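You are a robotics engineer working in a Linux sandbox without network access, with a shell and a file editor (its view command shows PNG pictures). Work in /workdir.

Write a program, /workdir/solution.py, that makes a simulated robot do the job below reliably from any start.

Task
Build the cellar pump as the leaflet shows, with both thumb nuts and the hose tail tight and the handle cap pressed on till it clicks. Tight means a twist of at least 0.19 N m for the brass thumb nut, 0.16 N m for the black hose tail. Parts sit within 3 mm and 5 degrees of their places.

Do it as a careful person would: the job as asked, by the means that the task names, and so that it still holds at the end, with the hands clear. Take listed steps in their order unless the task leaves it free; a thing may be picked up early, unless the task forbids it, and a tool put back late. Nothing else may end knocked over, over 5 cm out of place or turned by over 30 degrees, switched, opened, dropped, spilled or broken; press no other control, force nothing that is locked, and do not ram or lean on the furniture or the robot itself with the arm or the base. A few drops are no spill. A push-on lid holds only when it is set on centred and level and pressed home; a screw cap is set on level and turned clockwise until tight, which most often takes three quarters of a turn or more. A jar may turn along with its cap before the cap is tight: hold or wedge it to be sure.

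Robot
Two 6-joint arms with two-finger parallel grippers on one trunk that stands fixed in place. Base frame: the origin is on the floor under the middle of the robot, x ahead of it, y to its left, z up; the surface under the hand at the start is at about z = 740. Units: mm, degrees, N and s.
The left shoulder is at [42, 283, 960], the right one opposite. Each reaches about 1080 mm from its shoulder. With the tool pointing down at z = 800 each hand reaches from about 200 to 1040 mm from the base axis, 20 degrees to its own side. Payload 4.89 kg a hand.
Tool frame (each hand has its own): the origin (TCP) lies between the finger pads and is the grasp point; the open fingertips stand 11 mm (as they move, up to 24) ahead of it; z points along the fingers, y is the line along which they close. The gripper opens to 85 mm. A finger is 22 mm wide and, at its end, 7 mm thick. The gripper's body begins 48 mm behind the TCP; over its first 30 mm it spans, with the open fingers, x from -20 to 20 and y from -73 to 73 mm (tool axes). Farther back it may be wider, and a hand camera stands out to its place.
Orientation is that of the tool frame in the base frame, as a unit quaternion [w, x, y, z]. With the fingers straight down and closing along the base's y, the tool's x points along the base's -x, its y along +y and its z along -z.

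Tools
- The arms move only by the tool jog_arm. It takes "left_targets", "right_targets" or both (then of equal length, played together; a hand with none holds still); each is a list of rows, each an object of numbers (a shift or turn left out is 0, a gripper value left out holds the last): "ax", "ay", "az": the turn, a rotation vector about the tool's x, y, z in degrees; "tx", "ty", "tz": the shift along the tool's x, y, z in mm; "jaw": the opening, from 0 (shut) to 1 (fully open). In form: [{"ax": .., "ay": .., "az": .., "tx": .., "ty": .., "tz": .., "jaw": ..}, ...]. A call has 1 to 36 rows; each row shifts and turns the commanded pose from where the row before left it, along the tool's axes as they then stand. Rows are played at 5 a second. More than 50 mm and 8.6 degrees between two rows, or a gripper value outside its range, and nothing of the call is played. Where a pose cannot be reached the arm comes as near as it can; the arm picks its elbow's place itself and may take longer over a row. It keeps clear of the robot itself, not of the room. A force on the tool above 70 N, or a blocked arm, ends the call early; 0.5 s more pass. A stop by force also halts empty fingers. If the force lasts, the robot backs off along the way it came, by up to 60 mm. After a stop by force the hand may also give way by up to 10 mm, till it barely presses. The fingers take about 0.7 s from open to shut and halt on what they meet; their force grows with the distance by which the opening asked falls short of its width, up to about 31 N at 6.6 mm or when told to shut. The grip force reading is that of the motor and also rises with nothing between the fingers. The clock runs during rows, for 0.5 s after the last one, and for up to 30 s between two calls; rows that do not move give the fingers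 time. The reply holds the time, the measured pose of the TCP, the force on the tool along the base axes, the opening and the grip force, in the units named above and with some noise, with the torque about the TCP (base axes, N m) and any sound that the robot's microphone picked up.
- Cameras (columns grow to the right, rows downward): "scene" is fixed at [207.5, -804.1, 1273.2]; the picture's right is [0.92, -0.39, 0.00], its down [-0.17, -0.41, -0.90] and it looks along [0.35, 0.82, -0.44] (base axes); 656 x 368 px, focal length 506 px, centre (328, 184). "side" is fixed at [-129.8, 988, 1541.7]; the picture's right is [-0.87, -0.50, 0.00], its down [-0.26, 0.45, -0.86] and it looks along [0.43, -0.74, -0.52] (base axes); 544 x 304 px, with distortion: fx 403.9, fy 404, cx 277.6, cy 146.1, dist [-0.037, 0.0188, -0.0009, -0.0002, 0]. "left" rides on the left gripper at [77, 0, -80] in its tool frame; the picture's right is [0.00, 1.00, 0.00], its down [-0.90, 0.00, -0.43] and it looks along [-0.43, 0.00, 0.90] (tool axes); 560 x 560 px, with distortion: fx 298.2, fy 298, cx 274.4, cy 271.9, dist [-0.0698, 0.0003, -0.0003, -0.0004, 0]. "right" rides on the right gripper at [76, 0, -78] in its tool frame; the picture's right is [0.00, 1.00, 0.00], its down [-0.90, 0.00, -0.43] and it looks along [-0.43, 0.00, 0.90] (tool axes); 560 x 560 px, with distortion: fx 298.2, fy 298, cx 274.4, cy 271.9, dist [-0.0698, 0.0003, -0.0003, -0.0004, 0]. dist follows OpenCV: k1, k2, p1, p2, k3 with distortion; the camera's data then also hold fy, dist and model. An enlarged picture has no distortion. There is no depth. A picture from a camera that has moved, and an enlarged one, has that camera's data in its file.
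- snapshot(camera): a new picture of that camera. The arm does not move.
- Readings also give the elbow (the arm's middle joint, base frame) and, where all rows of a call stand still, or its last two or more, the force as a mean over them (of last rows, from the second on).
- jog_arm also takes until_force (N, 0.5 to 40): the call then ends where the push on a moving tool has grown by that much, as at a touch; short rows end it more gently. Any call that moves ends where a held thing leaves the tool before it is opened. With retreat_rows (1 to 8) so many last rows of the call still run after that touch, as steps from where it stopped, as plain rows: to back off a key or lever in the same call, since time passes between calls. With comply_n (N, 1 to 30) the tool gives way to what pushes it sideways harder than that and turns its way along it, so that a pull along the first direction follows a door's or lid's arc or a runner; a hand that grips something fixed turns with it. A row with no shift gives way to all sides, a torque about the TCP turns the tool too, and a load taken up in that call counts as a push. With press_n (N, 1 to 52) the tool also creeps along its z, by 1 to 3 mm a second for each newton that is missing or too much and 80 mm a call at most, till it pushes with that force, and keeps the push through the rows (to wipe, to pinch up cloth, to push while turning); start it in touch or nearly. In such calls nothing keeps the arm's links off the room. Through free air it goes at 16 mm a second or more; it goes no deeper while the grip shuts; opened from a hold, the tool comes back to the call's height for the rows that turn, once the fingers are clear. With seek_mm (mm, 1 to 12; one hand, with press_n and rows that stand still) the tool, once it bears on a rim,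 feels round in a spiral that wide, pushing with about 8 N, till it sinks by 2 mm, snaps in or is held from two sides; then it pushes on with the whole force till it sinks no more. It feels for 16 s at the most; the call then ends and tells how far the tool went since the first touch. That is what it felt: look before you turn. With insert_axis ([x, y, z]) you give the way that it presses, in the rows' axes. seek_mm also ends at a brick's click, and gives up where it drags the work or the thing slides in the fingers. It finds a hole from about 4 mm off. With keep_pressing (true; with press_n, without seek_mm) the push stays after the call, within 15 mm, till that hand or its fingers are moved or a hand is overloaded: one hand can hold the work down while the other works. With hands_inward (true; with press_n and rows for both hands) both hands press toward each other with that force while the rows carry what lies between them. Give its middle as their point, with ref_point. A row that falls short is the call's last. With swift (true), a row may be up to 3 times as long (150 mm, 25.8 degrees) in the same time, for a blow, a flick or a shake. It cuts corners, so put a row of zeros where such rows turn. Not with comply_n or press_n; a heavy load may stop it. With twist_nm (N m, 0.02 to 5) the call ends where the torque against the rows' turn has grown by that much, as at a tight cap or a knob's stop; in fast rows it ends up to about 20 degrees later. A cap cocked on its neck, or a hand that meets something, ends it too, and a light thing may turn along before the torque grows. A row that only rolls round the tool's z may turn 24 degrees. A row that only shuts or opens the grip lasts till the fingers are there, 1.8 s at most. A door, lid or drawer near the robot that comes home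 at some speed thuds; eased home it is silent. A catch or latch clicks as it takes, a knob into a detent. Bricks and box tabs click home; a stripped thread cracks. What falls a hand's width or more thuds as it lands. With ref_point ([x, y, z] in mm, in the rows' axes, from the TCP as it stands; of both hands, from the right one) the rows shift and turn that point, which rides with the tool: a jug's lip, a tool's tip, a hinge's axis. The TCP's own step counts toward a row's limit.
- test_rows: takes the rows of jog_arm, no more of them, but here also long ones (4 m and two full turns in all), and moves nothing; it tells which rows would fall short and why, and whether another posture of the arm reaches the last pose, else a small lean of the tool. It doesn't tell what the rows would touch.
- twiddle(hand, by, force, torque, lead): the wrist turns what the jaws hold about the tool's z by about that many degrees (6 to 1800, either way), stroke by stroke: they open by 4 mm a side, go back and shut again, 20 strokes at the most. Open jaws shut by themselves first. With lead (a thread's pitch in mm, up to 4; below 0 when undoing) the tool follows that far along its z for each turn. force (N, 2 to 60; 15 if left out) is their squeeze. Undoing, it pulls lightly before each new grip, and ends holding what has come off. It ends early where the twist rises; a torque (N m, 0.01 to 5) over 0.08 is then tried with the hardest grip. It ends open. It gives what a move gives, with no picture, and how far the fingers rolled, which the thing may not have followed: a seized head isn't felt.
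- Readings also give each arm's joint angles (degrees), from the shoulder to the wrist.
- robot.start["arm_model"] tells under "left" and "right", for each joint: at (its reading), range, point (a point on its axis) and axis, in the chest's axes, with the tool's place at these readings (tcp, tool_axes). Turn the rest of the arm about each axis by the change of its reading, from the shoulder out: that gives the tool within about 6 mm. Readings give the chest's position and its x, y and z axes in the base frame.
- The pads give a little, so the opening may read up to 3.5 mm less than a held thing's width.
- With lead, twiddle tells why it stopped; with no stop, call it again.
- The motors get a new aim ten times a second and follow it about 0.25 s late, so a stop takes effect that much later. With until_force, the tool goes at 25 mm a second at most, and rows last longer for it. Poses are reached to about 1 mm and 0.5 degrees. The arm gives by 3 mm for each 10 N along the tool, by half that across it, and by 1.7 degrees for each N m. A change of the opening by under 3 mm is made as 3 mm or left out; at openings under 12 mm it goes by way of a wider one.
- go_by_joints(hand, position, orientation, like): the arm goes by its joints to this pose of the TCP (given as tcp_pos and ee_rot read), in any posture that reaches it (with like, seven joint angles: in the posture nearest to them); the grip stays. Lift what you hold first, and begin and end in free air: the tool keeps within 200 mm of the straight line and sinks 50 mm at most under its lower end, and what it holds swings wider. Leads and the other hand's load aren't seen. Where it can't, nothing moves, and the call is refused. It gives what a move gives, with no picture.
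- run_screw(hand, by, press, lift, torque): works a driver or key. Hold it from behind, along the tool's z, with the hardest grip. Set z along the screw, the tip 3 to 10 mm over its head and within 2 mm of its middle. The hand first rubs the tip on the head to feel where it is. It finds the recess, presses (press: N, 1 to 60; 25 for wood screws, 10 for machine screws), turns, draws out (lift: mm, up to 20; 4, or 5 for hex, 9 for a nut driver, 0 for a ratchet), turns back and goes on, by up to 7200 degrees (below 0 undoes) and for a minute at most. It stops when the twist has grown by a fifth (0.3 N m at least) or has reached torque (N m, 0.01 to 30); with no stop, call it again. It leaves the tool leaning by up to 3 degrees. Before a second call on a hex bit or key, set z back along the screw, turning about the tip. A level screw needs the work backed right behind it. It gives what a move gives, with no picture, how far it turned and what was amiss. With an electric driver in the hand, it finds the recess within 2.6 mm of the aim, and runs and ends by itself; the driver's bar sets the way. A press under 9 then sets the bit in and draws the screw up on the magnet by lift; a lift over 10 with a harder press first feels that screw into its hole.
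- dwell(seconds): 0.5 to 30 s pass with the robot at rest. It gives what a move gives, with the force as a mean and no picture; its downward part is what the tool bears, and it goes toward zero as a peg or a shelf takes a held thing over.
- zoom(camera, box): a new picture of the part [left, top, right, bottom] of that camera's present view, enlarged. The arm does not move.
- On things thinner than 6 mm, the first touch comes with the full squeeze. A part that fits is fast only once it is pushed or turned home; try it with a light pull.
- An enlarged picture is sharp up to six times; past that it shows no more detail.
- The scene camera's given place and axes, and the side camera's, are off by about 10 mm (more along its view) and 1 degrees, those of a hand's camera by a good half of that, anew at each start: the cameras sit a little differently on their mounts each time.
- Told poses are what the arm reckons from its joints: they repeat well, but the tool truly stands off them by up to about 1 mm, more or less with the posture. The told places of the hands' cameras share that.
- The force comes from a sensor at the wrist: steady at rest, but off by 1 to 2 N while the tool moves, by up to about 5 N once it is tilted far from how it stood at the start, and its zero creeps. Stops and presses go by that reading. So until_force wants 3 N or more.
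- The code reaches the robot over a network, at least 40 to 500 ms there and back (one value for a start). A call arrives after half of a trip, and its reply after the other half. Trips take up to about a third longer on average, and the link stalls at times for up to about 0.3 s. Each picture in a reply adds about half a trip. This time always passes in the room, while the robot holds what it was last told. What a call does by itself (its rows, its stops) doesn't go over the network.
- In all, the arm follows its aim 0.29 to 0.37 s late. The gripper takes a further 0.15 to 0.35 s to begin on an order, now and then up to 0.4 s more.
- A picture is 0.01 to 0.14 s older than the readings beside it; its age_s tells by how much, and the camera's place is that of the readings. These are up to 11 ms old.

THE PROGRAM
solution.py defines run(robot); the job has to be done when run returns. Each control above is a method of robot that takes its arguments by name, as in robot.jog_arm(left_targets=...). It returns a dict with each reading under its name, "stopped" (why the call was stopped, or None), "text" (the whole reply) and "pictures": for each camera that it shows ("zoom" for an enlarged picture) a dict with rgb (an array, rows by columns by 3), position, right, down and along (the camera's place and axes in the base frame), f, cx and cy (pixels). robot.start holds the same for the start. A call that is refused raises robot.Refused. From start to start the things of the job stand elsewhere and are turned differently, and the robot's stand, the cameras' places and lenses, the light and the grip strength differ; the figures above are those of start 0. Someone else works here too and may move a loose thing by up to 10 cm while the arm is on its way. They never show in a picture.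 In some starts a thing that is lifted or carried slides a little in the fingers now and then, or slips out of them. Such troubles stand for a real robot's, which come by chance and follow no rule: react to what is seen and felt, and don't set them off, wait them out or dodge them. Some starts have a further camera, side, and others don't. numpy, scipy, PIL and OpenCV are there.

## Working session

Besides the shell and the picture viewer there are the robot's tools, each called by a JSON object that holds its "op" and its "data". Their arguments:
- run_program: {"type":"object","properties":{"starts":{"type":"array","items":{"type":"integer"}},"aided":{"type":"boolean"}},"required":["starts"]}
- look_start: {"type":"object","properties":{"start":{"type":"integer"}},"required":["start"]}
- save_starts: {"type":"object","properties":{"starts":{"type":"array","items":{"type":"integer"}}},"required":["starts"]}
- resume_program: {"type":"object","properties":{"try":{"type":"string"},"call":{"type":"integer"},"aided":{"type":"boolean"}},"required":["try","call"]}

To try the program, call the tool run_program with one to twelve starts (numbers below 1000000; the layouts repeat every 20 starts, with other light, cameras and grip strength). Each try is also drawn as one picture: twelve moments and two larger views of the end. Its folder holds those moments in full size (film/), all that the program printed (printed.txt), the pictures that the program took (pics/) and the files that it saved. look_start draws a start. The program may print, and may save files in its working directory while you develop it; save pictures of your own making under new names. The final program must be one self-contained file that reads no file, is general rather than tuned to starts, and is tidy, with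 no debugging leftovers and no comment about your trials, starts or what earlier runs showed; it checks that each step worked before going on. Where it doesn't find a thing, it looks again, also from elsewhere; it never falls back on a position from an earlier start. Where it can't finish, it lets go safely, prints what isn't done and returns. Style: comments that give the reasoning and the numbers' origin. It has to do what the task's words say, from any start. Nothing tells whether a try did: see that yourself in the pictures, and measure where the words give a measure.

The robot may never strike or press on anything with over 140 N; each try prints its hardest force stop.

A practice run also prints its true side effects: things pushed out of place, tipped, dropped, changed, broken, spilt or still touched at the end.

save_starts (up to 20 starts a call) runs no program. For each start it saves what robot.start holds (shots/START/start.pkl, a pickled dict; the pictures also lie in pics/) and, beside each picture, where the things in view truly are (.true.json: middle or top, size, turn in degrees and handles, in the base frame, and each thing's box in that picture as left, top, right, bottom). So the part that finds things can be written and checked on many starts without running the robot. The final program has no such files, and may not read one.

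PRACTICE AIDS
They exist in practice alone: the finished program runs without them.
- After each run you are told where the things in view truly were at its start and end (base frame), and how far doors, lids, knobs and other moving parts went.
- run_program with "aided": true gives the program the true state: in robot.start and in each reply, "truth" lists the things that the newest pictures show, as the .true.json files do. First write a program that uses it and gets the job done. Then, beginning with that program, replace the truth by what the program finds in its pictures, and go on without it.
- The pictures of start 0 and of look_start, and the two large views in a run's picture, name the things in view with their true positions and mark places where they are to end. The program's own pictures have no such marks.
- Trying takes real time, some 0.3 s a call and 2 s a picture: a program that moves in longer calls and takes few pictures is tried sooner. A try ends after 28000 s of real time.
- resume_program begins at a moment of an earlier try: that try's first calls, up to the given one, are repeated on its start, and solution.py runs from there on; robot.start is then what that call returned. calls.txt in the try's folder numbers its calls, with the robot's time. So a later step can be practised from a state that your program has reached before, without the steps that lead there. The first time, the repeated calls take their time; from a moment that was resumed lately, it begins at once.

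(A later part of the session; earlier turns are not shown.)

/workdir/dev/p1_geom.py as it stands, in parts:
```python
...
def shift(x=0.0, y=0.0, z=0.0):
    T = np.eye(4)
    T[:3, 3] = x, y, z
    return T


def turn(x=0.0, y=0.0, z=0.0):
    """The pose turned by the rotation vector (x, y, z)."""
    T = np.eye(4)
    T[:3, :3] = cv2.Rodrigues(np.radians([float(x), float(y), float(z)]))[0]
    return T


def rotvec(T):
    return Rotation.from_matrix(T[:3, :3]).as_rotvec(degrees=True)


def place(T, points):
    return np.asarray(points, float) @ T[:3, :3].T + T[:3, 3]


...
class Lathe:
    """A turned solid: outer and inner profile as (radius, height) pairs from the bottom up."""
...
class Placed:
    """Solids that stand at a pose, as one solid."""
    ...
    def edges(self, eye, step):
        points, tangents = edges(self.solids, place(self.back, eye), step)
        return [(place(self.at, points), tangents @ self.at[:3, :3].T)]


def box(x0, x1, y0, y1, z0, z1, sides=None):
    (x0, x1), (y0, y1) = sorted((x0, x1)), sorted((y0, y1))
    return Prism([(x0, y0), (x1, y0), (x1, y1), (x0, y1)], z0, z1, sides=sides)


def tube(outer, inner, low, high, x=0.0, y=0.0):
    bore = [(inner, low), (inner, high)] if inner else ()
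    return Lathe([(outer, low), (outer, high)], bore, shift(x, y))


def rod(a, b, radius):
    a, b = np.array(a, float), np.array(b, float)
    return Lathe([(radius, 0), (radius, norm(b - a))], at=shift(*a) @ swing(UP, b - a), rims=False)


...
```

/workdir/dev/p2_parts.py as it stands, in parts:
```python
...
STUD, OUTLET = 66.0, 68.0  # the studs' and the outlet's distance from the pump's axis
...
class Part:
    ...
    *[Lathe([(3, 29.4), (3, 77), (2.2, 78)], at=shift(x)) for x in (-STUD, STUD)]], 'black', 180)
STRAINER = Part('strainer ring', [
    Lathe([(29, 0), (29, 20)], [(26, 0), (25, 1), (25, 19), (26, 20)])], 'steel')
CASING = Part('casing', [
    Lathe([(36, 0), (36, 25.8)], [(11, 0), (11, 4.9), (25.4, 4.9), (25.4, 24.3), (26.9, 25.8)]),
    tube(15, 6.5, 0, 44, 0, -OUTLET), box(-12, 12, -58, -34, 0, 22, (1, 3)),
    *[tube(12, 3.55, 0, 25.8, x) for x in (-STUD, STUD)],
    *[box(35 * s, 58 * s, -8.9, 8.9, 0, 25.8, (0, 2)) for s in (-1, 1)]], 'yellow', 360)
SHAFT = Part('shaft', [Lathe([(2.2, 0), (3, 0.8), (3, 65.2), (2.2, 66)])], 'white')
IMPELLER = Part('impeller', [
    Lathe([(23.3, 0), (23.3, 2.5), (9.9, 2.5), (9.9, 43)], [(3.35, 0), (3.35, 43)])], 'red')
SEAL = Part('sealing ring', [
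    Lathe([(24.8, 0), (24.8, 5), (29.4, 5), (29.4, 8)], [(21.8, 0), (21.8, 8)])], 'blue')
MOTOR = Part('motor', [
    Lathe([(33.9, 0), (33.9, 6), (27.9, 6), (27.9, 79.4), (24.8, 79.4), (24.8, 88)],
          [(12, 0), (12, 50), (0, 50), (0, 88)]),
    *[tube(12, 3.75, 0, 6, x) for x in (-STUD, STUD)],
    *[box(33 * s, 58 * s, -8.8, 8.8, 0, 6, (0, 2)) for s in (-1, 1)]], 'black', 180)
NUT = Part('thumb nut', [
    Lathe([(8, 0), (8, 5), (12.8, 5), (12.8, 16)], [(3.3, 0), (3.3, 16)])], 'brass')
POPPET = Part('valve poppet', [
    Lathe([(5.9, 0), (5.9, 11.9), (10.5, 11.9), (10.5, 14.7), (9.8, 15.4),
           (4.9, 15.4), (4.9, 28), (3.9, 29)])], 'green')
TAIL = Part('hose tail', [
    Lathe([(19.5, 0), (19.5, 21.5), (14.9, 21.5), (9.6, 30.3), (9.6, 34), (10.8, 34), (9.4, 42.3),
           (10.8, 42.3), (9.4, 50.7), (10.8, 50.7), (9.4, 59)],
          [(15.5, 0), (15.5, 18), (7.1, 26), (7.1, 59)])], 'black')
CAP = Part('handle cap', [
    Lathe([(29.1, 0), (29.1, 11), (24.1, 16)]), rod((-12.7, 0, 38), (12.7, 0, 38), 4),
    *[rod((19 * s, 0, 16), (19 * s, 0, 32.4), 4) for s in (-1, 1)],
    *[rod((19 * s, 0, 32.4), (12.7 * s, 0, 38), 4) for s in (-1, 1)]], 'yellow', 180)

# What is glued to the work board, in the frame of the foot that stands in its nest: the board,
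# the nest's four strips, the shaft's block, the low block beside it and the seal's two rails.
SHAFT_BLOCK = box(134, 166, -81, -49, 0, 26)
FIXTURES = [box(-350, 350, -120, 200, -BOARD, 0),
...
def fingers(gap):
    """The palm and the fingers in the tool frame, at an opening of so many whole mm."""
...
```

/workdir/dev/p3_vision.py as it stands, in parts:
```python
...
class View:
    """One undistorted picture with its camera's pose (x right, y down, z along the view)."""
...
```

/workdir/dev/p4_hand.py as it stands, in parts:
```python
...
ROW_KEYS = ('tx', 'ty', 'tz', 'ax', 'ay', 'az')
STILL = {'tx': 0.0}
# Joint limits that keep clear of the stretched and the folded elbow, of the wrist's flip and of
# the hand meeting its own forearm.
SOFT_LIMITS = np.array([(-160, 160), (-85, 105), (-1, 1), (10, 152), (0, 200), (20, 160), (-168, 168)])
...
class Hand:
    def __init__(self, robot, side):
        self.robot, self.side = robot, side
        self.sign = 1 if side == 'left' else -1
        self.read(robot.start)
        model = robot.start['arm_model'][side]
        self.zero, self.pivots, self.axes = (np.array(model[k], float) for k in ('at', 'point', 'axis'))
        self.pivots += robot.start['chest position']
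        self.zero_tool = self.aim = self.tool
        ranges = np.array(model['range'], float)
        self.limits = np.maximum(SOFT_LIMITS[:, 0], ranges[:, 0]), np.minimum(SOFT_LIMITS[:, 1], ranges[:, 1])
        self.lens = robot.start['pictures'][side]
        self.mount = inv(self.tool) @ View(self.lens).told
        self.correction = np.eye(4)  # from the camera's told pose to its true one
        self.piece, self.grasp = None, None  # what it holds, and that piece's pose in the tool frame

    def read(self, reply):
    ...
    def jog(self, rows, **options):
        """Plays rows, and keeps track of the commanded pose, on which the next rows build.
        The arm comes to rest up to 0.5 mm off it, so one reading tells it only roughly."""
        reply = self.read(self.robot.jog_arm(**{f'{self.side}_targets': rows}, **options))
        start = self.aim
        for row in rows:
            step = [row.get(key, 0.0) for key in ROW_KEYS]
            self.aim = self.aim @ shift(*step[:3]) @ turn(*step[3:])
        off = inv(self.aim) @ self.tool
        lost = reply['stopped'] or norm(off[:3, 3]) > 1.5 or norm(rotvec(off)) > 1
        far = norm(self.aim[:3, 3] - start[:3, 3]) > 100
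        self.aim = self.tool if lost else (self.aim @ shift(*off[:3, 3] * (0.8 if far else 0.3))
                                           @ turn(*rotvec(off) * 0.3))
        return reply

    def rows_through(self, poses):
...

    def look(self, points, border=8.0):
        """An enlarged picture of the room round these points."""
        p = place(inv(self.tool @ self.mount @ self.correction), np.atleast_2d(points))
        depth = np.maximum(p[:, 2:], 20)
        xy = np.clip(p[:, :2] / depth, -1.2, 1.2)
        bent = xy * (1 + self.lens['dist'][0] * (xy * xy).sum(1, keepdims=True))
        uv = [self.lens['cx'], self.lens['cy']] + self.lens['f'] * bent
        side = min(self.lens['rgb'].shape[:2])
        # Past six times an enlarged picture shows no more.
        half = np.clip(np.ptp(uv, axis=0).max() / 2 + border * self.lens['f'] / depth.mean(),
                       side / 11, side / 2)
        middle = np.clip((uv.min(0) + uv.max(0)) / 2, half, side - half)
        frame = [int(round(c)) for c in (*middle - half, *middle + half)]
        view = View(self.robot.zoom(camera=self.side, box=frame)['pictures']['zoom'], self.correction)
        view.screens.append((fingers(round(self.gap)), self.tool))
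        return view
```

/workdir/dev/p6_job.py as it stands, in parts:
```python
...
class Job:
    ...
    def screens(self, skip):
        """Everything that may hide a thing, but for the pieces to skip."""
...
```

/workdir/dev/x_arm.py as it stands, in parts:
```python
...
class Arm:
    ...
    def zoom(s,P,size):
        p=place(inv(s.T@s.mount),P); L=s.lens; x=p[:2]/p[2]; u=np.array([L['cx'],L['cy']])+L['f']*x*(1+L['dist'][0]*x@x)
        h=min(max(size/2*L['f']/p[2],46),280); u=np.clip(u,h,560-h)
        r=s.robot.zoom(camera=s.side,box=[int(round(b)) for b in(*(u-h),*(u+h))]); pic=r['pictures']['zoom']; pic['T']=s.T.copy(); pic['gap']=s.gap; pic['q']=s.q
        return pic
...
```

View /tmp/v.png

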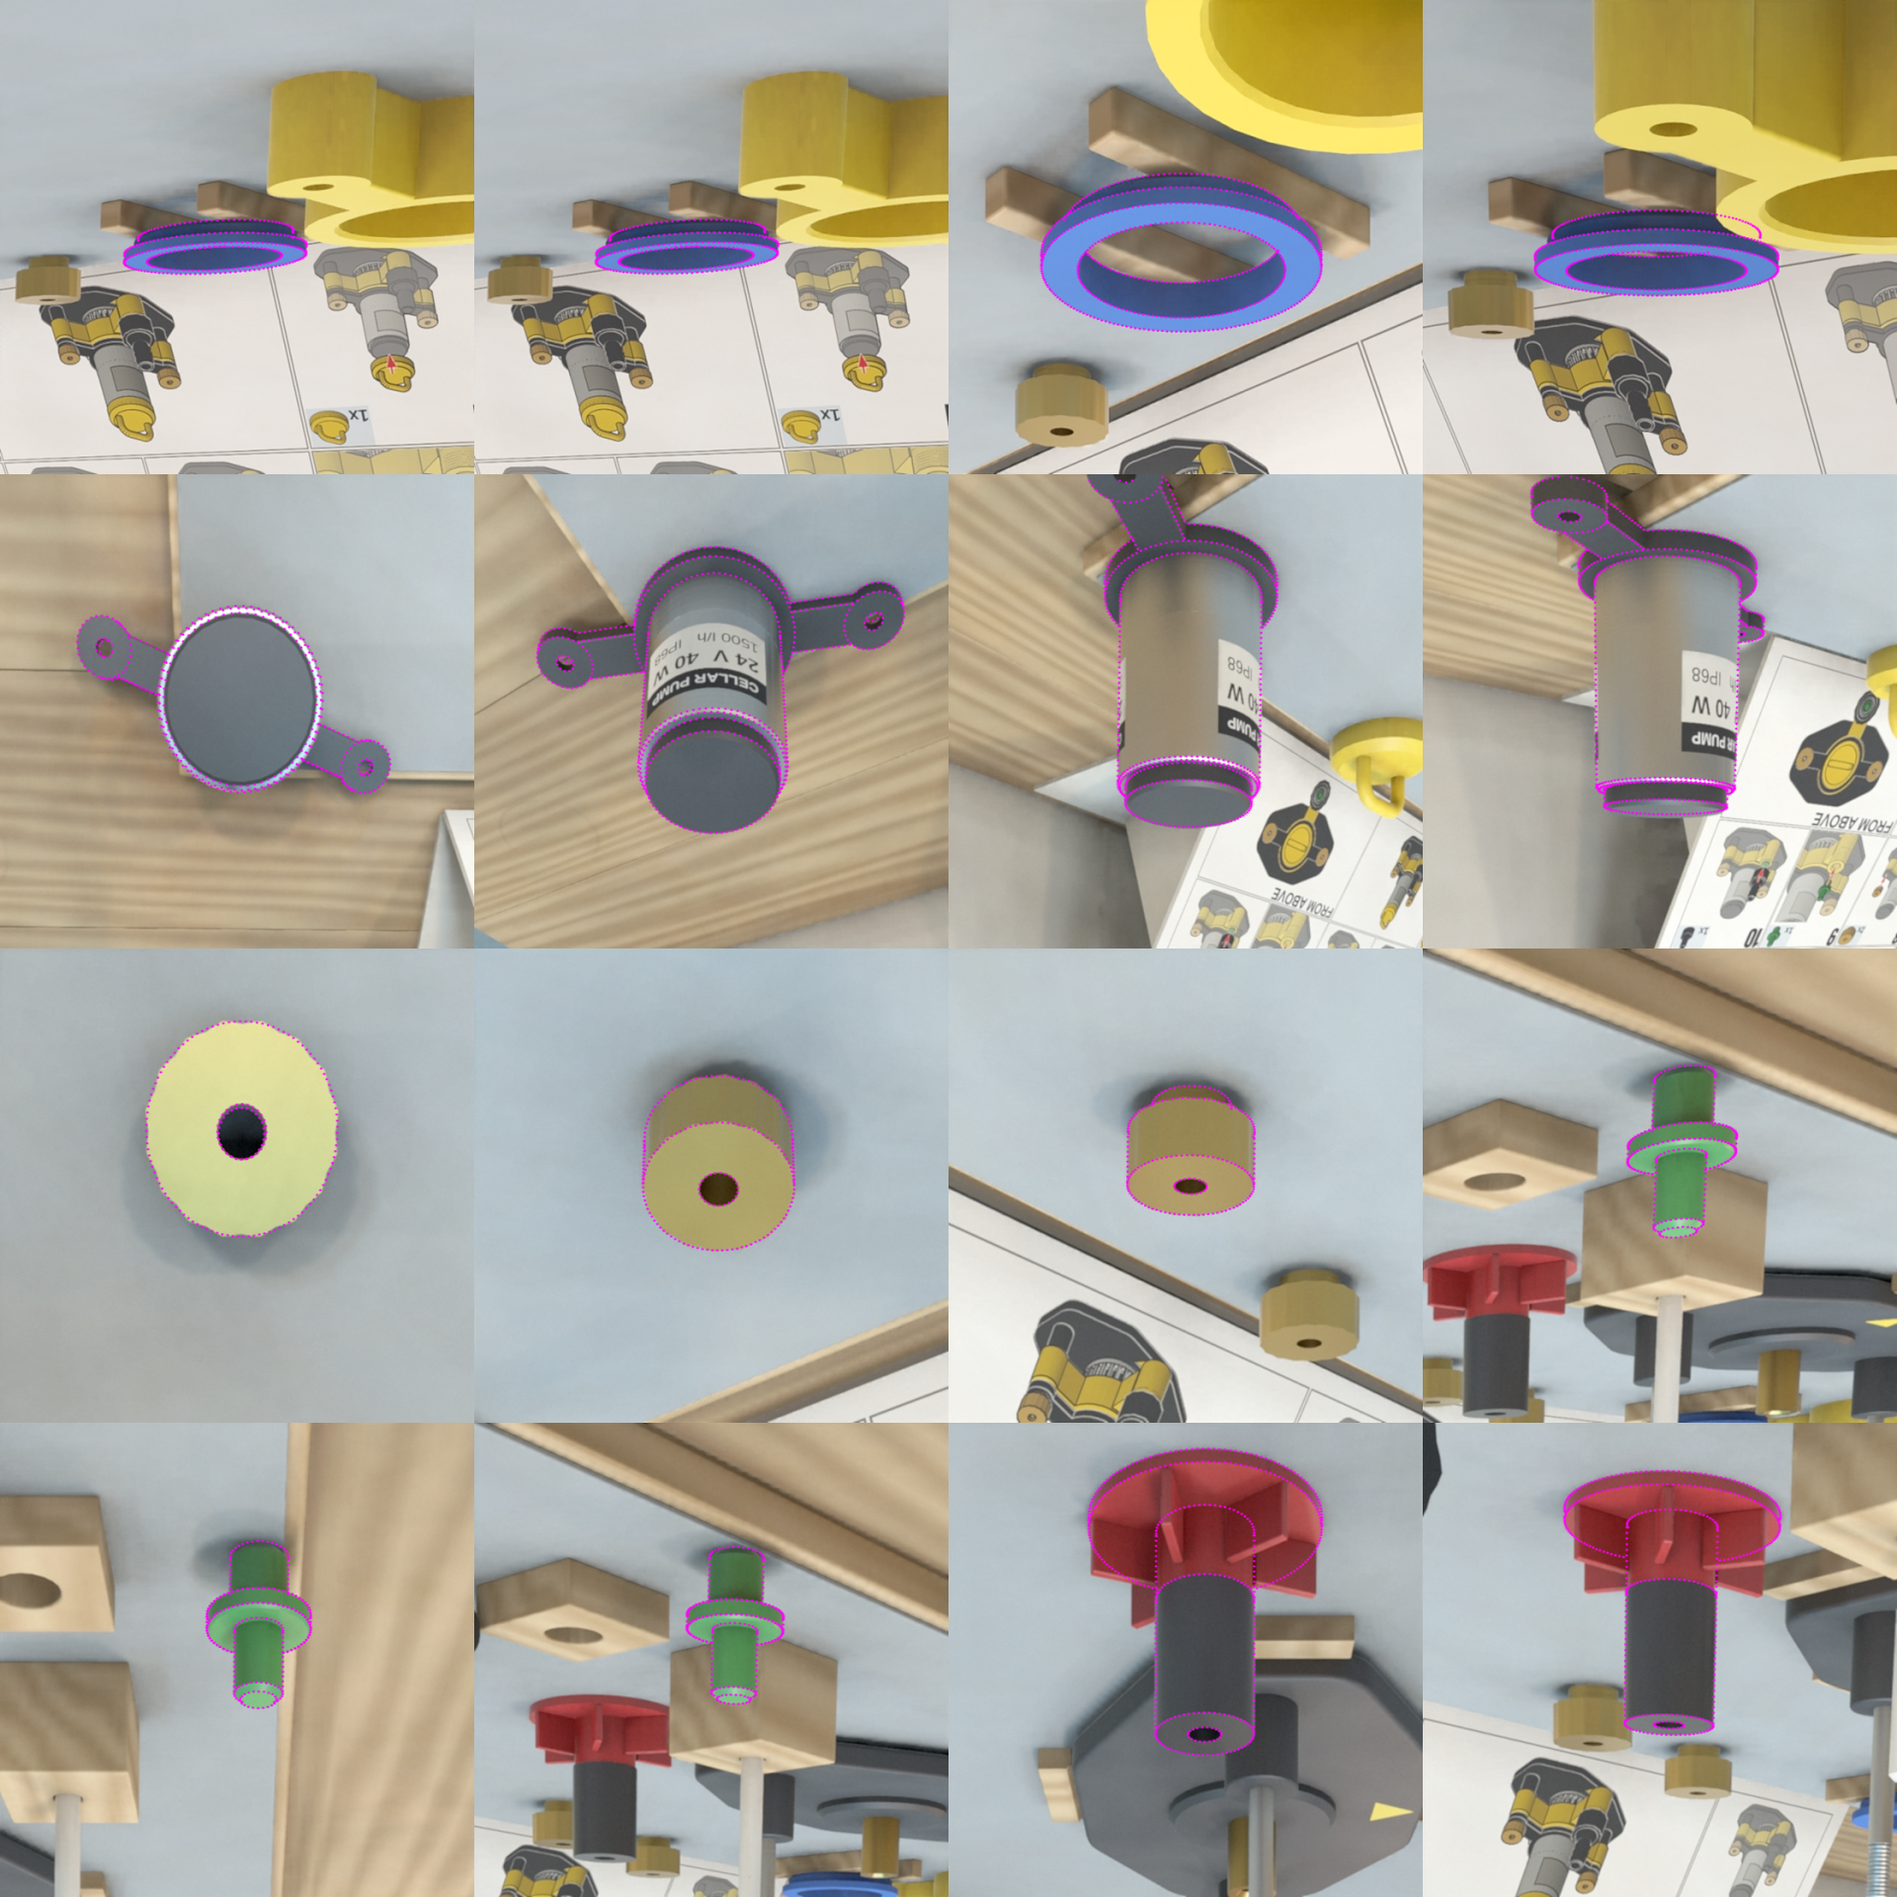

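```bash
cd /workdir/dev
python3 - <<'E'
p='/workdir/dev/p2_parts.py'; s=open(p).read()
a=s.index("STRAINER = Part"); b=s.index("# What is glued")
s=s[:a]+'''STRAINER = Part('strainer ring', [
    Lathe([(29, 0), (29, 19.8)], [(26.1, 0), (24.9, 1.2), (24.9, 18.6), (26.1, 19.8)])], 'steel')
CASING = Part('casing', [
    Lathe([(35.9, 0), (35.9, 24)], [(10.9, 0), (10.9, 2.9), (26.9, 2.9), (26.9, 22.6), (27.9, 24)]),
    Lathe([(15, 0), (15, 44)], [(6.55, 0), (6.55, 42), (8.6, 44)], shift(y=-OUTLET)),
    box(-11.8, 11.8, -58, -34, 1, 20, (1, 3)),
    *[tube(12, 3.55, 0, 23.8, x) for x in (-STUD, STUD)],
    *[box(35 * s, 58 * s, -8.9, 8.9, 0, 23.8, (0, 2)) for s in (-1, 1)]], 'yellow', 360)
SHAFT = Part('shaft', [Lathe([(2.2, 0), (3, 0.8), (3, 65.2), (2.2, 66)])], 'white')
IMPELLER = Part('impeller', [
    Lathe([(23.4, 0), (23.4, 2.4), (9.9, 2.4), (9.9, 16), (9.9, 43)], [(3.35, 0), (3.35, 43)])], 'red')
SEAL = Part('sealing ring', [
    Lathe([(25.2, 0), (26.5, 4.9), (29.5, 4.9), (29.5, 8)], [(21.9, 0), (21.9, 8)])], 'blue')
# The soft seal lifts only when squeezed to 47 mm or less; it then narrows, but grows no longer.
SEAL_SQUEEZE = 41.0
SQUEEZED_SEAL = Part(SEAL.name, [Placed(SEAL.solids, np.diag([1, SEAL_SQUEEZE / 59, 1, 1]))], 'blue')
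MOTOR = Part('motor', [
    Lathe([(33.9, 0), (33.9, 5.9), (27.9, 5.9), (27.9, 79), (27.1, 80), (24.9, 80), (24.9, 86.4), (23.3, 88)]),
    *[tube(12, 3.7, 0, 5.9, x) for x in (-STUD, STUD)],
    *[box(33 * s, 58 * s, -8.8, 8.8, 0, 5.9, (0, 2)) for s in (-1, 1)]], 'black', 180)
NUT = Part('thumb nut', [
    Lathe([(8, 0), (8, 5), (12.8, 5), (12.8, 16)], [(3.3, 0), (3.3, 16)])], 'brass')
POPPET = Part('valve poppet', [
    Lathe([(5.9, 0), (5.9, 11.9), (10.5, 11.9), (10.5, 14.9), (4.9, 14.9), (4.9, 27.8), (3.7, 29)])], 'green')
TAIL = Part('hose tail', [
    Lathe([(19.6, 0), (19.6, 21), (15, 21), (9.5, 30.3), (9.5, 34), (10.9, 34), (9.5, 42),
           (10.9, 42), (9.5, 50), (10.9, 50), (9.2, 59)],
          [(17, 0), (15.5, 2), (15.5, 18), (6.9, 26), (6.9, 59)])], 'black')
CAP = Part('handle cap', [
    Lathe([(29, 0), (29, 11), (24, 16)]), rod((-12.8, 0, 38.2), (12.8, 0, 38.2), 4),
    *[rod((19 * s, 0, 16), (19 * s, 0, 32.3), 4) for s in (-1, 1)],
    *[rod((19 * s, 0, 32.3), (12.8 * s, 0, 38.2), 4) for s in (-1, 1)]], 'yellow', 180)

'''+s[b:]
open(p,'w').write(s)
p='/workdir/dev/p1_geom.py'; s=open(p).read()
s=s.replace('''        return [(place(self.at, points), tangents @ self.at[:3, :3].T)]

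''','''        return [(place(self.at, points), tangents @ self.at[:3, :3].T)]

    def skin(self, step):
        return place(self.at, skin(self.solids, step))

''')
open(p,'w').write(s)
p='/workdir/dev/p4_hand.py'; s=open(p).read()
s=s.replace('''        off = inv(self.aim) @ self.tool
        lost = reply['stopped'] or norm(off[:3, 3]) > 1.5 or norm(rotvec(off)) > 1
        far = norm(self.aim[:3, 3] - start[:3, 3]) > 100
        self.aim = self.tool if lost else (self.aim @ shift(*off[:3, 3] * (0.8 if far else 0.3))
                                           @ turn(*rotvec(off) * 0.3))
        return reply
''','''        relaxed = self.tool @ shift(*-GIVE * (self.force @ self.tool[:3, :3]) * (norm(self.force) > 3))
        off = inv(self.aim) @ relaxed
        lost = reply['stopped'] or norm(off[:3, 3]) > 2 or norm(rotvec(off)) > 1
        far = norm(self.aim[:3, 3] - start[:3, 3]) > 100
        self.aim = relaxed if lost else (self.aim @ shift(*off[:3, 3] * (0.8 if far else 0.3))
                                         @ turn(*rotvec(off) * 0.3))
        return reply
''')
s=s.replace("STILL = {'tx': 0.0}\n","STILL = {'tx': 0.0}\nGIVE = np.array([0.15, 0.15, 0.3])  # mm that the tool gives for each newton, along its axes\n")
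s=s.replace("        self.piece, self.grasp = None, None  # what it holds, and that piece's pose in the tool frame\n","")
s=s.replace("        view.screens.append((fingers(round(self.gap)), self.tool))\n","")
s=s.replace('''        view = View(self.robot.zoom(camera=self.side, box=frame)['pictures']['zoom'], self.correction)
        return view''','''        return View(self.robot.zoom(camera=self.side, box=frame)['pictures']['zoom'], self.correction)''')
s=s.replace('''    def look(self, points, border=8.0):''','''    def look(self, points, border=8.0):''')
open(p,'w').write(s)
E
grep -n "screens" p3_vision.py p4_hand.py
```

```text
p3_vision.py:17:        self.screens = []  # (solids, pose) of things that may stand in the way
p3_vision.py:45:    def seen_edges(self, solids, T, step, screens=()):
p3_vision.py:50:        for others, at in [(solids, T), *self.screens, *screens]:
p3_vision.py:85:def fit(solids, T, views, reach=3.0, trust=(3.0, 3.0), screens=()):
p3_vision.py:97:            seen = [view.seen_edges(solids, T, step, screens) for view, step in zip(views, steps)]
```

```bash
cd /workdir; ls; ls dev; wc -l dev/*.py
```

```text
dev
pics
runs
shots
solution.py
start0
build.py
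cal5.pkl
cal6.pkl
cal7.pkl
devlib.py
dims.py
dims2.py
harness.py
head.py
lib0.py
mont.py
old
p1_geom.py
p2_parts.py
p3_vision.py
p4_hand.py
p6_job.py
x_arm.py
y_test.py
   21 dev/build.py
   44 dev/devlib.py
  105 dev/dims.py
   30 dev/dims2.py
   71 dev/harness.py
    8 dev/head.py
   67 dev/lib0.py
   17 dev/mont.py
  211 dev/p1_geom.py
  103 dev/p2_parts.py
  120 dev/p3_vision.py
  179 dev/p4_hand.py
  341 dev/p6_job.py
   35 dev/x_arm.py
   26 dev/y_test.py
 1378 total
```

```bash
cd /workdir/dev; cat p1_geom.py p2_parts.py
```

```text
# ------------------------------------------------------------------ poses (4 x 4, mm and degrees)

UP = np.array([0.0, 0.0, 1.0])


def unit(v):
    v = np.asarray(v, float)
    return v / np.maximum(norm(v, axis=-1, keepdims=True), 1e-12)


def shift(x=0.0, y=0.0, z=0.0):
    T = np.eye(4)
    T[:3, 3] = x, y, z
    return T


def turn(x=0.0, y=0.0, z=0.0):
    """The pose turned by the rotation vector (x, y, z)."""
    T = np.eye(4)
    T[:3, :3] = cv2.Rodrigues(np.radians([float(x), float(y), float(z)]))[0]
    return T


def rotvec(T):
    return Rotation.from_matrix(T[:3, :3]).as_rotvec(degrees=True)


def place(T, points):
    return np.asarray(points, float) @ T[:3, :3].T + T[:3, 3]


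def angle(a, b):
    return float(np.degrees(np.arctan2(norm(np.cross(a, b)), np.dot(a, b))))


def swing(a, b):
    """The shortest turn that takes direction a to direction b."""
    axis = np.cross(a, b)
    if norm(axis) < 1e-9:
        axis = np.cross(a, [0.6, 0.8, 0.0])
    return turn(*unit(axis) * angle(a, b))


def about(point, T):
    """The turn T carried out about a point."""
    return shift(*point) @ T @ shift(*-np.asarray(point, float))


def heading(v):
    return float(np.degrees(np.arctan2(v[1], v[0])))


def wrap(a, period=360.0):
    return (a + period / 2) % period - period / 2


# ------------------------------------------------------------------ shapes


def segment(a, b, step):
    """Points along a straight edge, and its direction at each."""
    a, b = np.asarray(a, float), np.asarray(b, float)
    n = max(1, round(norm(b - a) / step))
    return a + np.outer((np.arange(n) + 0.5) / n, b - a), np.tile(unit(b - a), (n, 1))


class Lathe:
    """A turned solid: outer and inner profile as (radius, height) pairs from the bottom up."""

    CELL = 0.125  # mm to a cell of the distance table over radius and height

    def __init__(self, outer, inner=(), at=np.eye(4), rims=True):
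        self.outer, self.inner = np.array(outer, float), np.array(inner, float).reshape(-1, 2)
        self.at, self.back, self.rims = at, inv(at), rims
        self.low = np.array([0.0, self.outer[0, 1] - 2])
        self.high = self.outer.max(0) + 2
        closing = self.inner[::-1] if len(self.inner) else self.outer[[-1, 0]] * [0, 1]
        section = np.zeros(((self.high - self.low) / self.CELL + 2).astype(int)[::-1], np.uint8)
        corners = (np.vstack([self.outer, closing]) - self.low) / self.CELL
        cv2.fillPoly(section, [np.round(corners).astype(np.int32)], 1)
        out, deep = (cv2.distanceTransform(m, cv2.DIST_L2, 5) for m in (1 - section, section))
        self.table = (out - np.maximum(deep - 1, 0)) * self.CELL

    def distance(self, points):
        p = place(self.back, points)
        r, z = np.hypot(p[..., 0], p[..., 1]), p[..., 2]
        rc, zc = np.minimum(r, self.high[0]), np.clip(z, self.low[1], self.high[1])
        cell = self.table[((zc - self.low[1]) / self.CELL + 0.5).astype(int),
                          (rc / self.CELL + 0.5).astype(int)]
        return cell + np.hypot(r - rc, z - zc)

    def edges(self, eye, step):
        """Its rims, and the outlines of its walls as seen from the eye."""
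        ex, ey, ez = place(self.back, eye)
        found = []
        for r, z in np.vstack([self.outer, self.inner]) if self.rims else ():
            a = np.linspace(0, 2 * np.pi, max(10, round(2 * np.pi * r / step)), endpoint=False)
            c, s = np.cos(a), np.sin(a)
            found.append((np.c_[r * c, r * s, np.full(len(a), z)], np.c_[-s, c, 0 * a]))
        for (r0, z0), (r1, z1) in zip(self.outer, self.outer[1:]):
            if z1 - z0 > 1.5:
                # The line of sight grazes the cone where its radius at the eye's height
                # equals the eye's distance from the axis along that meridian.
                graze = (r0 + (r1 - r0) * (ez - z0) / (z1 - z0)) / max(np.hypot(ex, ey), 1e-6)
                for side in (-1, 1) if abs(graze) < 0.9 else ():
                    a = np.arctan2(ey, ex) + side * np.arccos(graze)
                    c, s = np.cos(a), np.sin(a)
                    found.append(segment((r0 * c, r0 * s, z0), (r1 * c, r1 * s, z1), step))
        return [(place(self.at, p), t @ self.at[:3, :3].T) for p, t in found]

    def skin(self, step):
        """Points all over its outside."""
        profile = np.vstack([self.outer[:1] * [0, 1], self.outer, self.outer[-1:] * [0, 1]])
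        if len(self.inner):
            profile[[0, -1]] = self.inner[[0, -1]]
        rings = np.vstack([profile] + [segment(a, b, step)[0] for a, b in zip(profile, profile[1:])
                                       if norm(b - a) > step])
        return place(self.at, [(r * np.cos(a), r * np.sin(a), z) for r, z in rings
                               for a in np.linspace(0, 2 * np.pi, int(2 * np.pi * r / step) + 2)])


class Prism:
    """A convex outline (anticlockwise) drawn up from one height to another."""

    def __init__(self, outline, low, high, at=np.eye(4), sides=None):
        self.outline, self.low, self.high = np.array(outline, float), low, high
        self.at, self.back = at, inv(at)
        self.sides = list(zip(self.outline, np.roll(self.outline, -1, 0)))
        along = unit([b - a for a, b in self.sides])
        self.normals = np.c_[along[:, 1], -along[:, 0]]
        self.offsets = (self.normals * self.outline).sum(1)
        self.shown = self.sides if sides is None else [self.sides[i] for i in sides]

    def distance(self, points):
        x, y, z = np.moveaxis(place(self.back, points), -1, 0)
        far = np.maximum(self.low - z, z - self.high)
        for (nx, ny), offset in zip(self.normals, self.offsets):
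            far = np.maximum(far, x * nx + y * ny - offset)
        return far

    def edges(self, eye, step):
        found = [segment((*a, z), (*b, z), step) for z in (self.low, self.high) for a, b in self.shown]
        return [(place(self.at, p), t @ self.at[:3, :3].T) for p, t in found]

    def skin(self, step):
        """Points all over its sides."""
        rim = np.vstack([self.outline] + [segment(a, b, step)[0] for a, b in self.sides])
        heights = np.linspace(self.low, self.high, int((self.high - self.low) / step) + 2)
        return place(self.at, [(x, y, z) for x, y in rim for z in heights])


class Placed:
    """Solids that stand at a pose, as one solid."""

    def __init__(self, solids, at):
        self.solids, self.at, self.back = solids, at, inv(at)

    def distance(self, points):
        return distance(self.solids, place(self.back, points))

    def edges(self, eye, step):
        points, tangents = edges(self.solids, place(self.back, eye), step)
        return [(place(self.at, points), tangents @ self.at[:3, :3].T)]

    def skin(self, step):
        return place(self.at, skin(self.solids, step))


def box(x0, x1, y0, y1, z0, z1, sides=None):
    (x0, x1), (y0, y1) = sorted((x0, x1)), sorted((y0, y1))
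    return Prism([(x0, y0), (x1, y0), (x1, y1), (x0, y1)], z0, z1, sides=sides)


def tube(outer, inner, low, high, x=0.0, y=0.0):
    bore = [(inner, low), (inner, high)] if inner else ()
    return Lathe([(outer, low), (outer, high)], bore, shift(x, y))


def rod(a, b, radius):
    a, b = np.array(a, float), np.array(b, float)
    return Lathe([(radius, 0), (radius, norm(b - a))], at=shift(*a) @ swing(UP, b - a), rims=False)


def distance(solids, points):
    """About how far each point is from the nearest of the solids; below 0 inside."""
    return np.min([solid.distance(points) for solid in solids], axis=0)


def skin(solids, step):
    return np.vstack([solid.skin(step) for solid in solids])


def edges(solids, eye, step):
    found = [edge for solid in solids for edge in solid.edges(eye, step)]
    return np.vstack([p for p, _ in found]), np.vstack([t for _, t in found])


def hidden(solids, points, eye):
    """Which points the solids hide from the eye. Each line of sight is walked in steps as long
    as the free room round it, and of 0.7 mm at least."""
    ray, left = unit(eye - points), norm(eye - points, axis=1)
    gone, blocked = np.full(len(points), 0.7), np.zeros(len(points), bool)
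    live = np.arange(len(points))
    for count in range(40):
        if not len(live):
            break
        room = distance(solids, points[live] + ray[live] * gone[live, None])
        blocked[live] = room < -0.15
        gone[live] += np.maximum(room, 0.7 + 0.1 * count)
        live = live[~blocked[live] & (gone[live] < left[live])]
    return blocked
# ------------------------------------------------------------------ the kit
# Sizes were measured on enlarged pictures of the parts. A part's frame has its origin in the
# middle of its underside and z up its axis. On the built pump x runs along the two studs and
# -y points along the foot's arrow, where the leaflet has the outlet and the motor's label.

STUD, OUTLET = 66.0, 68.0  # the studs' and the outlet's distance from the pump's axis
BOARD = 12.0  # the work board's thickness
BUSH_TOP = 33.8


class Part:
    def __init__(self, name, solids, colour, period=None):
        """period: the turn (degrees) after which it looks the same; None if it is round."""
        self.name, self.solids, self.colour, self.period = name, solids, colour, period
        self.skin = skin(solids, 4.0)
        self.height = float(self.skin[:, 2].max())
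        self.middle = np.array([0.0, 0.0, self.height / 2])
        self.radius = float(norm(self.skin - self.middle, axis=1).max())


FOOT = Part('pump foot', [
    Prism([(82.7, -21.2), (82.7, 21.2), (30.5, 49.3), (-30.5, 49.3),
           (-82.7, 21.2), (-82.7, -21.2), (-30.5, -49.3), (30.5, -49.3)], 0, 9.1),
    Lathe([(24.3, 9.7), (24.3, 11.8), (22.4, 13.8)]),
    Lathe([(7, 13.8), (7, 33.8)], [(3.1, 13.8), (3.1, 32.3), (4.55, 33.8)]),
    *[tube(9, 0, 9.7, 29.4, x) for x in (-STUD, STUD)],
    *[Lathe([(3, 29.4), (3, 77), (2.2, 78)], at=shift(x)) for x in (-STUD, STUD)]], 'black', 180)
STRAINER = Part('strainer ring', [
    Lathe([(29, 0), (29, 19.8)], [(26.1, 0), (24.9, 1.2), (24.9, 18.6), (26.1, 19.8)])], 'steel')
CASING = Part('casing', [
    Lathe([(35.9, 0), (35.9, 24)], [(10.9, 0), (10.9, 2.9), (26.9, 2.9), (26.9, 22.6), (27.9, 24)]),
    Lathe([(15, 0), (15, 44)], [(6.55, 0), (6.55, 42), (8.6, 44)], shift(y=-OUTLET)),
    box(-11.8, 11.8, -58, -34, 1, 20, (1, 3)),
    *[tube(12, 3.55, 0, 23.8, x) for x in (-STUD, STUD)],
    *[box(35 * s, 58 * s, -8.9, 8.9, 0, 23.8, (0, 2)) for s in (-1, 1)]], 'yellow', 360)
SHAFT = Part('shaft', [Lathe([(2.2, 0), (3, 0.8), (3, 65.2), (2.2, 66)])], 'white')
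IMPELLER = Part('impeller', [
    Lathe([(23.4, 0), (23.4, 2.4), (9.9, 2.4), (9.9, 16), (9.9, 43)], [(3.35, 0), (3.35, 43)])], 'red')
SEAL = Part('sealing ring', [
    Lathe([(25.2, 0), (26.5, 4.9), (29.5, 4.9), (29.5, 8)], [(21.9, 0), (21.9, 8)])], 'blue')
# The soft seal lifts only when squeezed to 47 mm or less; it then narrows, but grows no longer.
SEAL_SQUEEZE = 41.0
SQUEEZED_SEAL = Part(SEAL.name, [Placed(SEAL.solids, np.diag([1, SEAL_SQUEEZE / 59, 1, 1]))], 'blue')
MOTOR = Part('motor', [
    Lathe([(33.9, 0), (33.9, 5.9), (27.9, 5.9), (27.9, 79), (27.1, 80), (24.9, 80), (24.9, 86.4), (23.3, 88)]),
    *[tube(12, 3.7, 0, 5.9, x) for x in (-STUD, STUD)],
    *[box(33 * s, 58 * s, -8.8, 8.8, 0, 5.9, (0, 2)) for s in (-1, 1)]], 'black', 180)
NUT = Part('thumb nut', [
    Lathe([(8, 0), (8, 5), (12.8, 5), (12.8, 16)], [(3.3, 0), (3.3, 16)])], 'brass')
POPPET = Part('valve poppet', [
    Lathe([(5.9, 0), (5.9, 11.9), (10.5, 11.9), (10.5, 14.9), (4.9, 14.9), (4.9, 27.8), (3.7, 29)])], 'green')
TAIL = Part('hose tail', [
    Lathe([(19.6, 0), (19.6, 21), (15, 21), (9.5, 30.3), (9.5, 34), (10.9, 34), (9.5, 42),
           (10.9, 42), (9.5, 50), (10.9, 50), (9.2, 59)],
          [(17, 0), (15.5, 2), (15.5, 18), (6.9, 26), (6.9, 59)])], 'black')
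CAP = Part('handle cap', [
    Lathe([(29, 0), (29, 11), (24, 16)]), rod((-12.8, 0, 38.2), (12.8, 0, 38.2), 4),
    *[rod((19 * s, 0, 16), (19 * s, 0, 32.3), 4) for s in (-1, 1)],
    *[rod((19 * s, 0, 32.3), (12.8 * s, 0, 38.2), 4) for s in (-1, 1)]], 'yellow', 180)

# What is glued to the work board, in the frame of the foot that stands in its nest: the board,
# the nest's four strips, the shaft's block, the low block beside it and the seal's two rails.
SHAFT_BLOCK = box(134, 166, -81, -49, 0, 26)
FIXTURES = [box(-350, 350, -120, 200, -BOARD, 0),
            *[box(-20, 20, 50 * s, 59 * s, 0, 7) for s in (-1, 1)],
            *[box(82 * s, 91 * s, -20, 20, 0, 7) for s in (-1, 1)],
            SHAFT_BLOCK, box(197, 227, -80, -50, 0, 10),
            *[box(-150 + 13 * s, -150 + 22 * s, 99, 167, 0, 9) for s in (-1, 1)]]
# The bench top, and the room that is left to the leaflet's stand and the wall behind the board.
BENCH = [box(-1200, 1200, -600, 700, -100, -BOARD),
         Prism([(212, -BOARD), (700, -BOARD), (700, 270), (418, 270)], -270, 270,
               turn(z=90) @ turn(x=90)),
         box(-1200, 1200, 420, 700, -BOARD, 400)]


def tip_depth(gap):
    """How far the fingertips stand ahead of the TCP: they swing on links 57 mm long."""
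    return float(np.sqrt(57.15 ** 2 - (gap / 2 - 5.2) ** 2) - 32.5)


@lru_cache(maxsize=None)
def fingers(gap):
    """The palm and the fingers in the tool frame, at an opening of so many whole mm."""
    tip, half = tip_depth(gap), gap / 2
    knuckle = (61 + 14 * (gap / 85) ** 0.7, -65 - 0.3 * gap)
    links = [(half + 1, tip - 38), (5, -80), (knuckle[0], knuckle[1] - 7), (knuckle[0], knuckle[1] + 6),
             (half + 32, tip - 45), (half + 13, tip - 38)]
    solids = [box(-19, 19, -24, 24, -105, -49)]
    for s in (-1, 1):
        solids += [box(-11, 11, s * half, s * (half + 7), tip - 38, tip),
                   box(-8, 8, s * (half + 7), s * (half + 13), tip - 38, tip - 6),
                   Prism(links, -17, 17, turn(z=90 * s) @ turn(x=90))]
    return solids


# The gripper's base, the camera with its bracket, and the box on the side opposite.
WRIST = [tube(38, 0, -160, -103), box(62, 99, -15, 15, -120, -84), box(38, 62, -6, 6, -130, -104),
         box(-54, -29, -22, 22, -123, -85)]


@lru_cache(maxsize=None)
def gripper_skin(gap):
    return skin(fingers(gap) + WRIST, 5.0)
```

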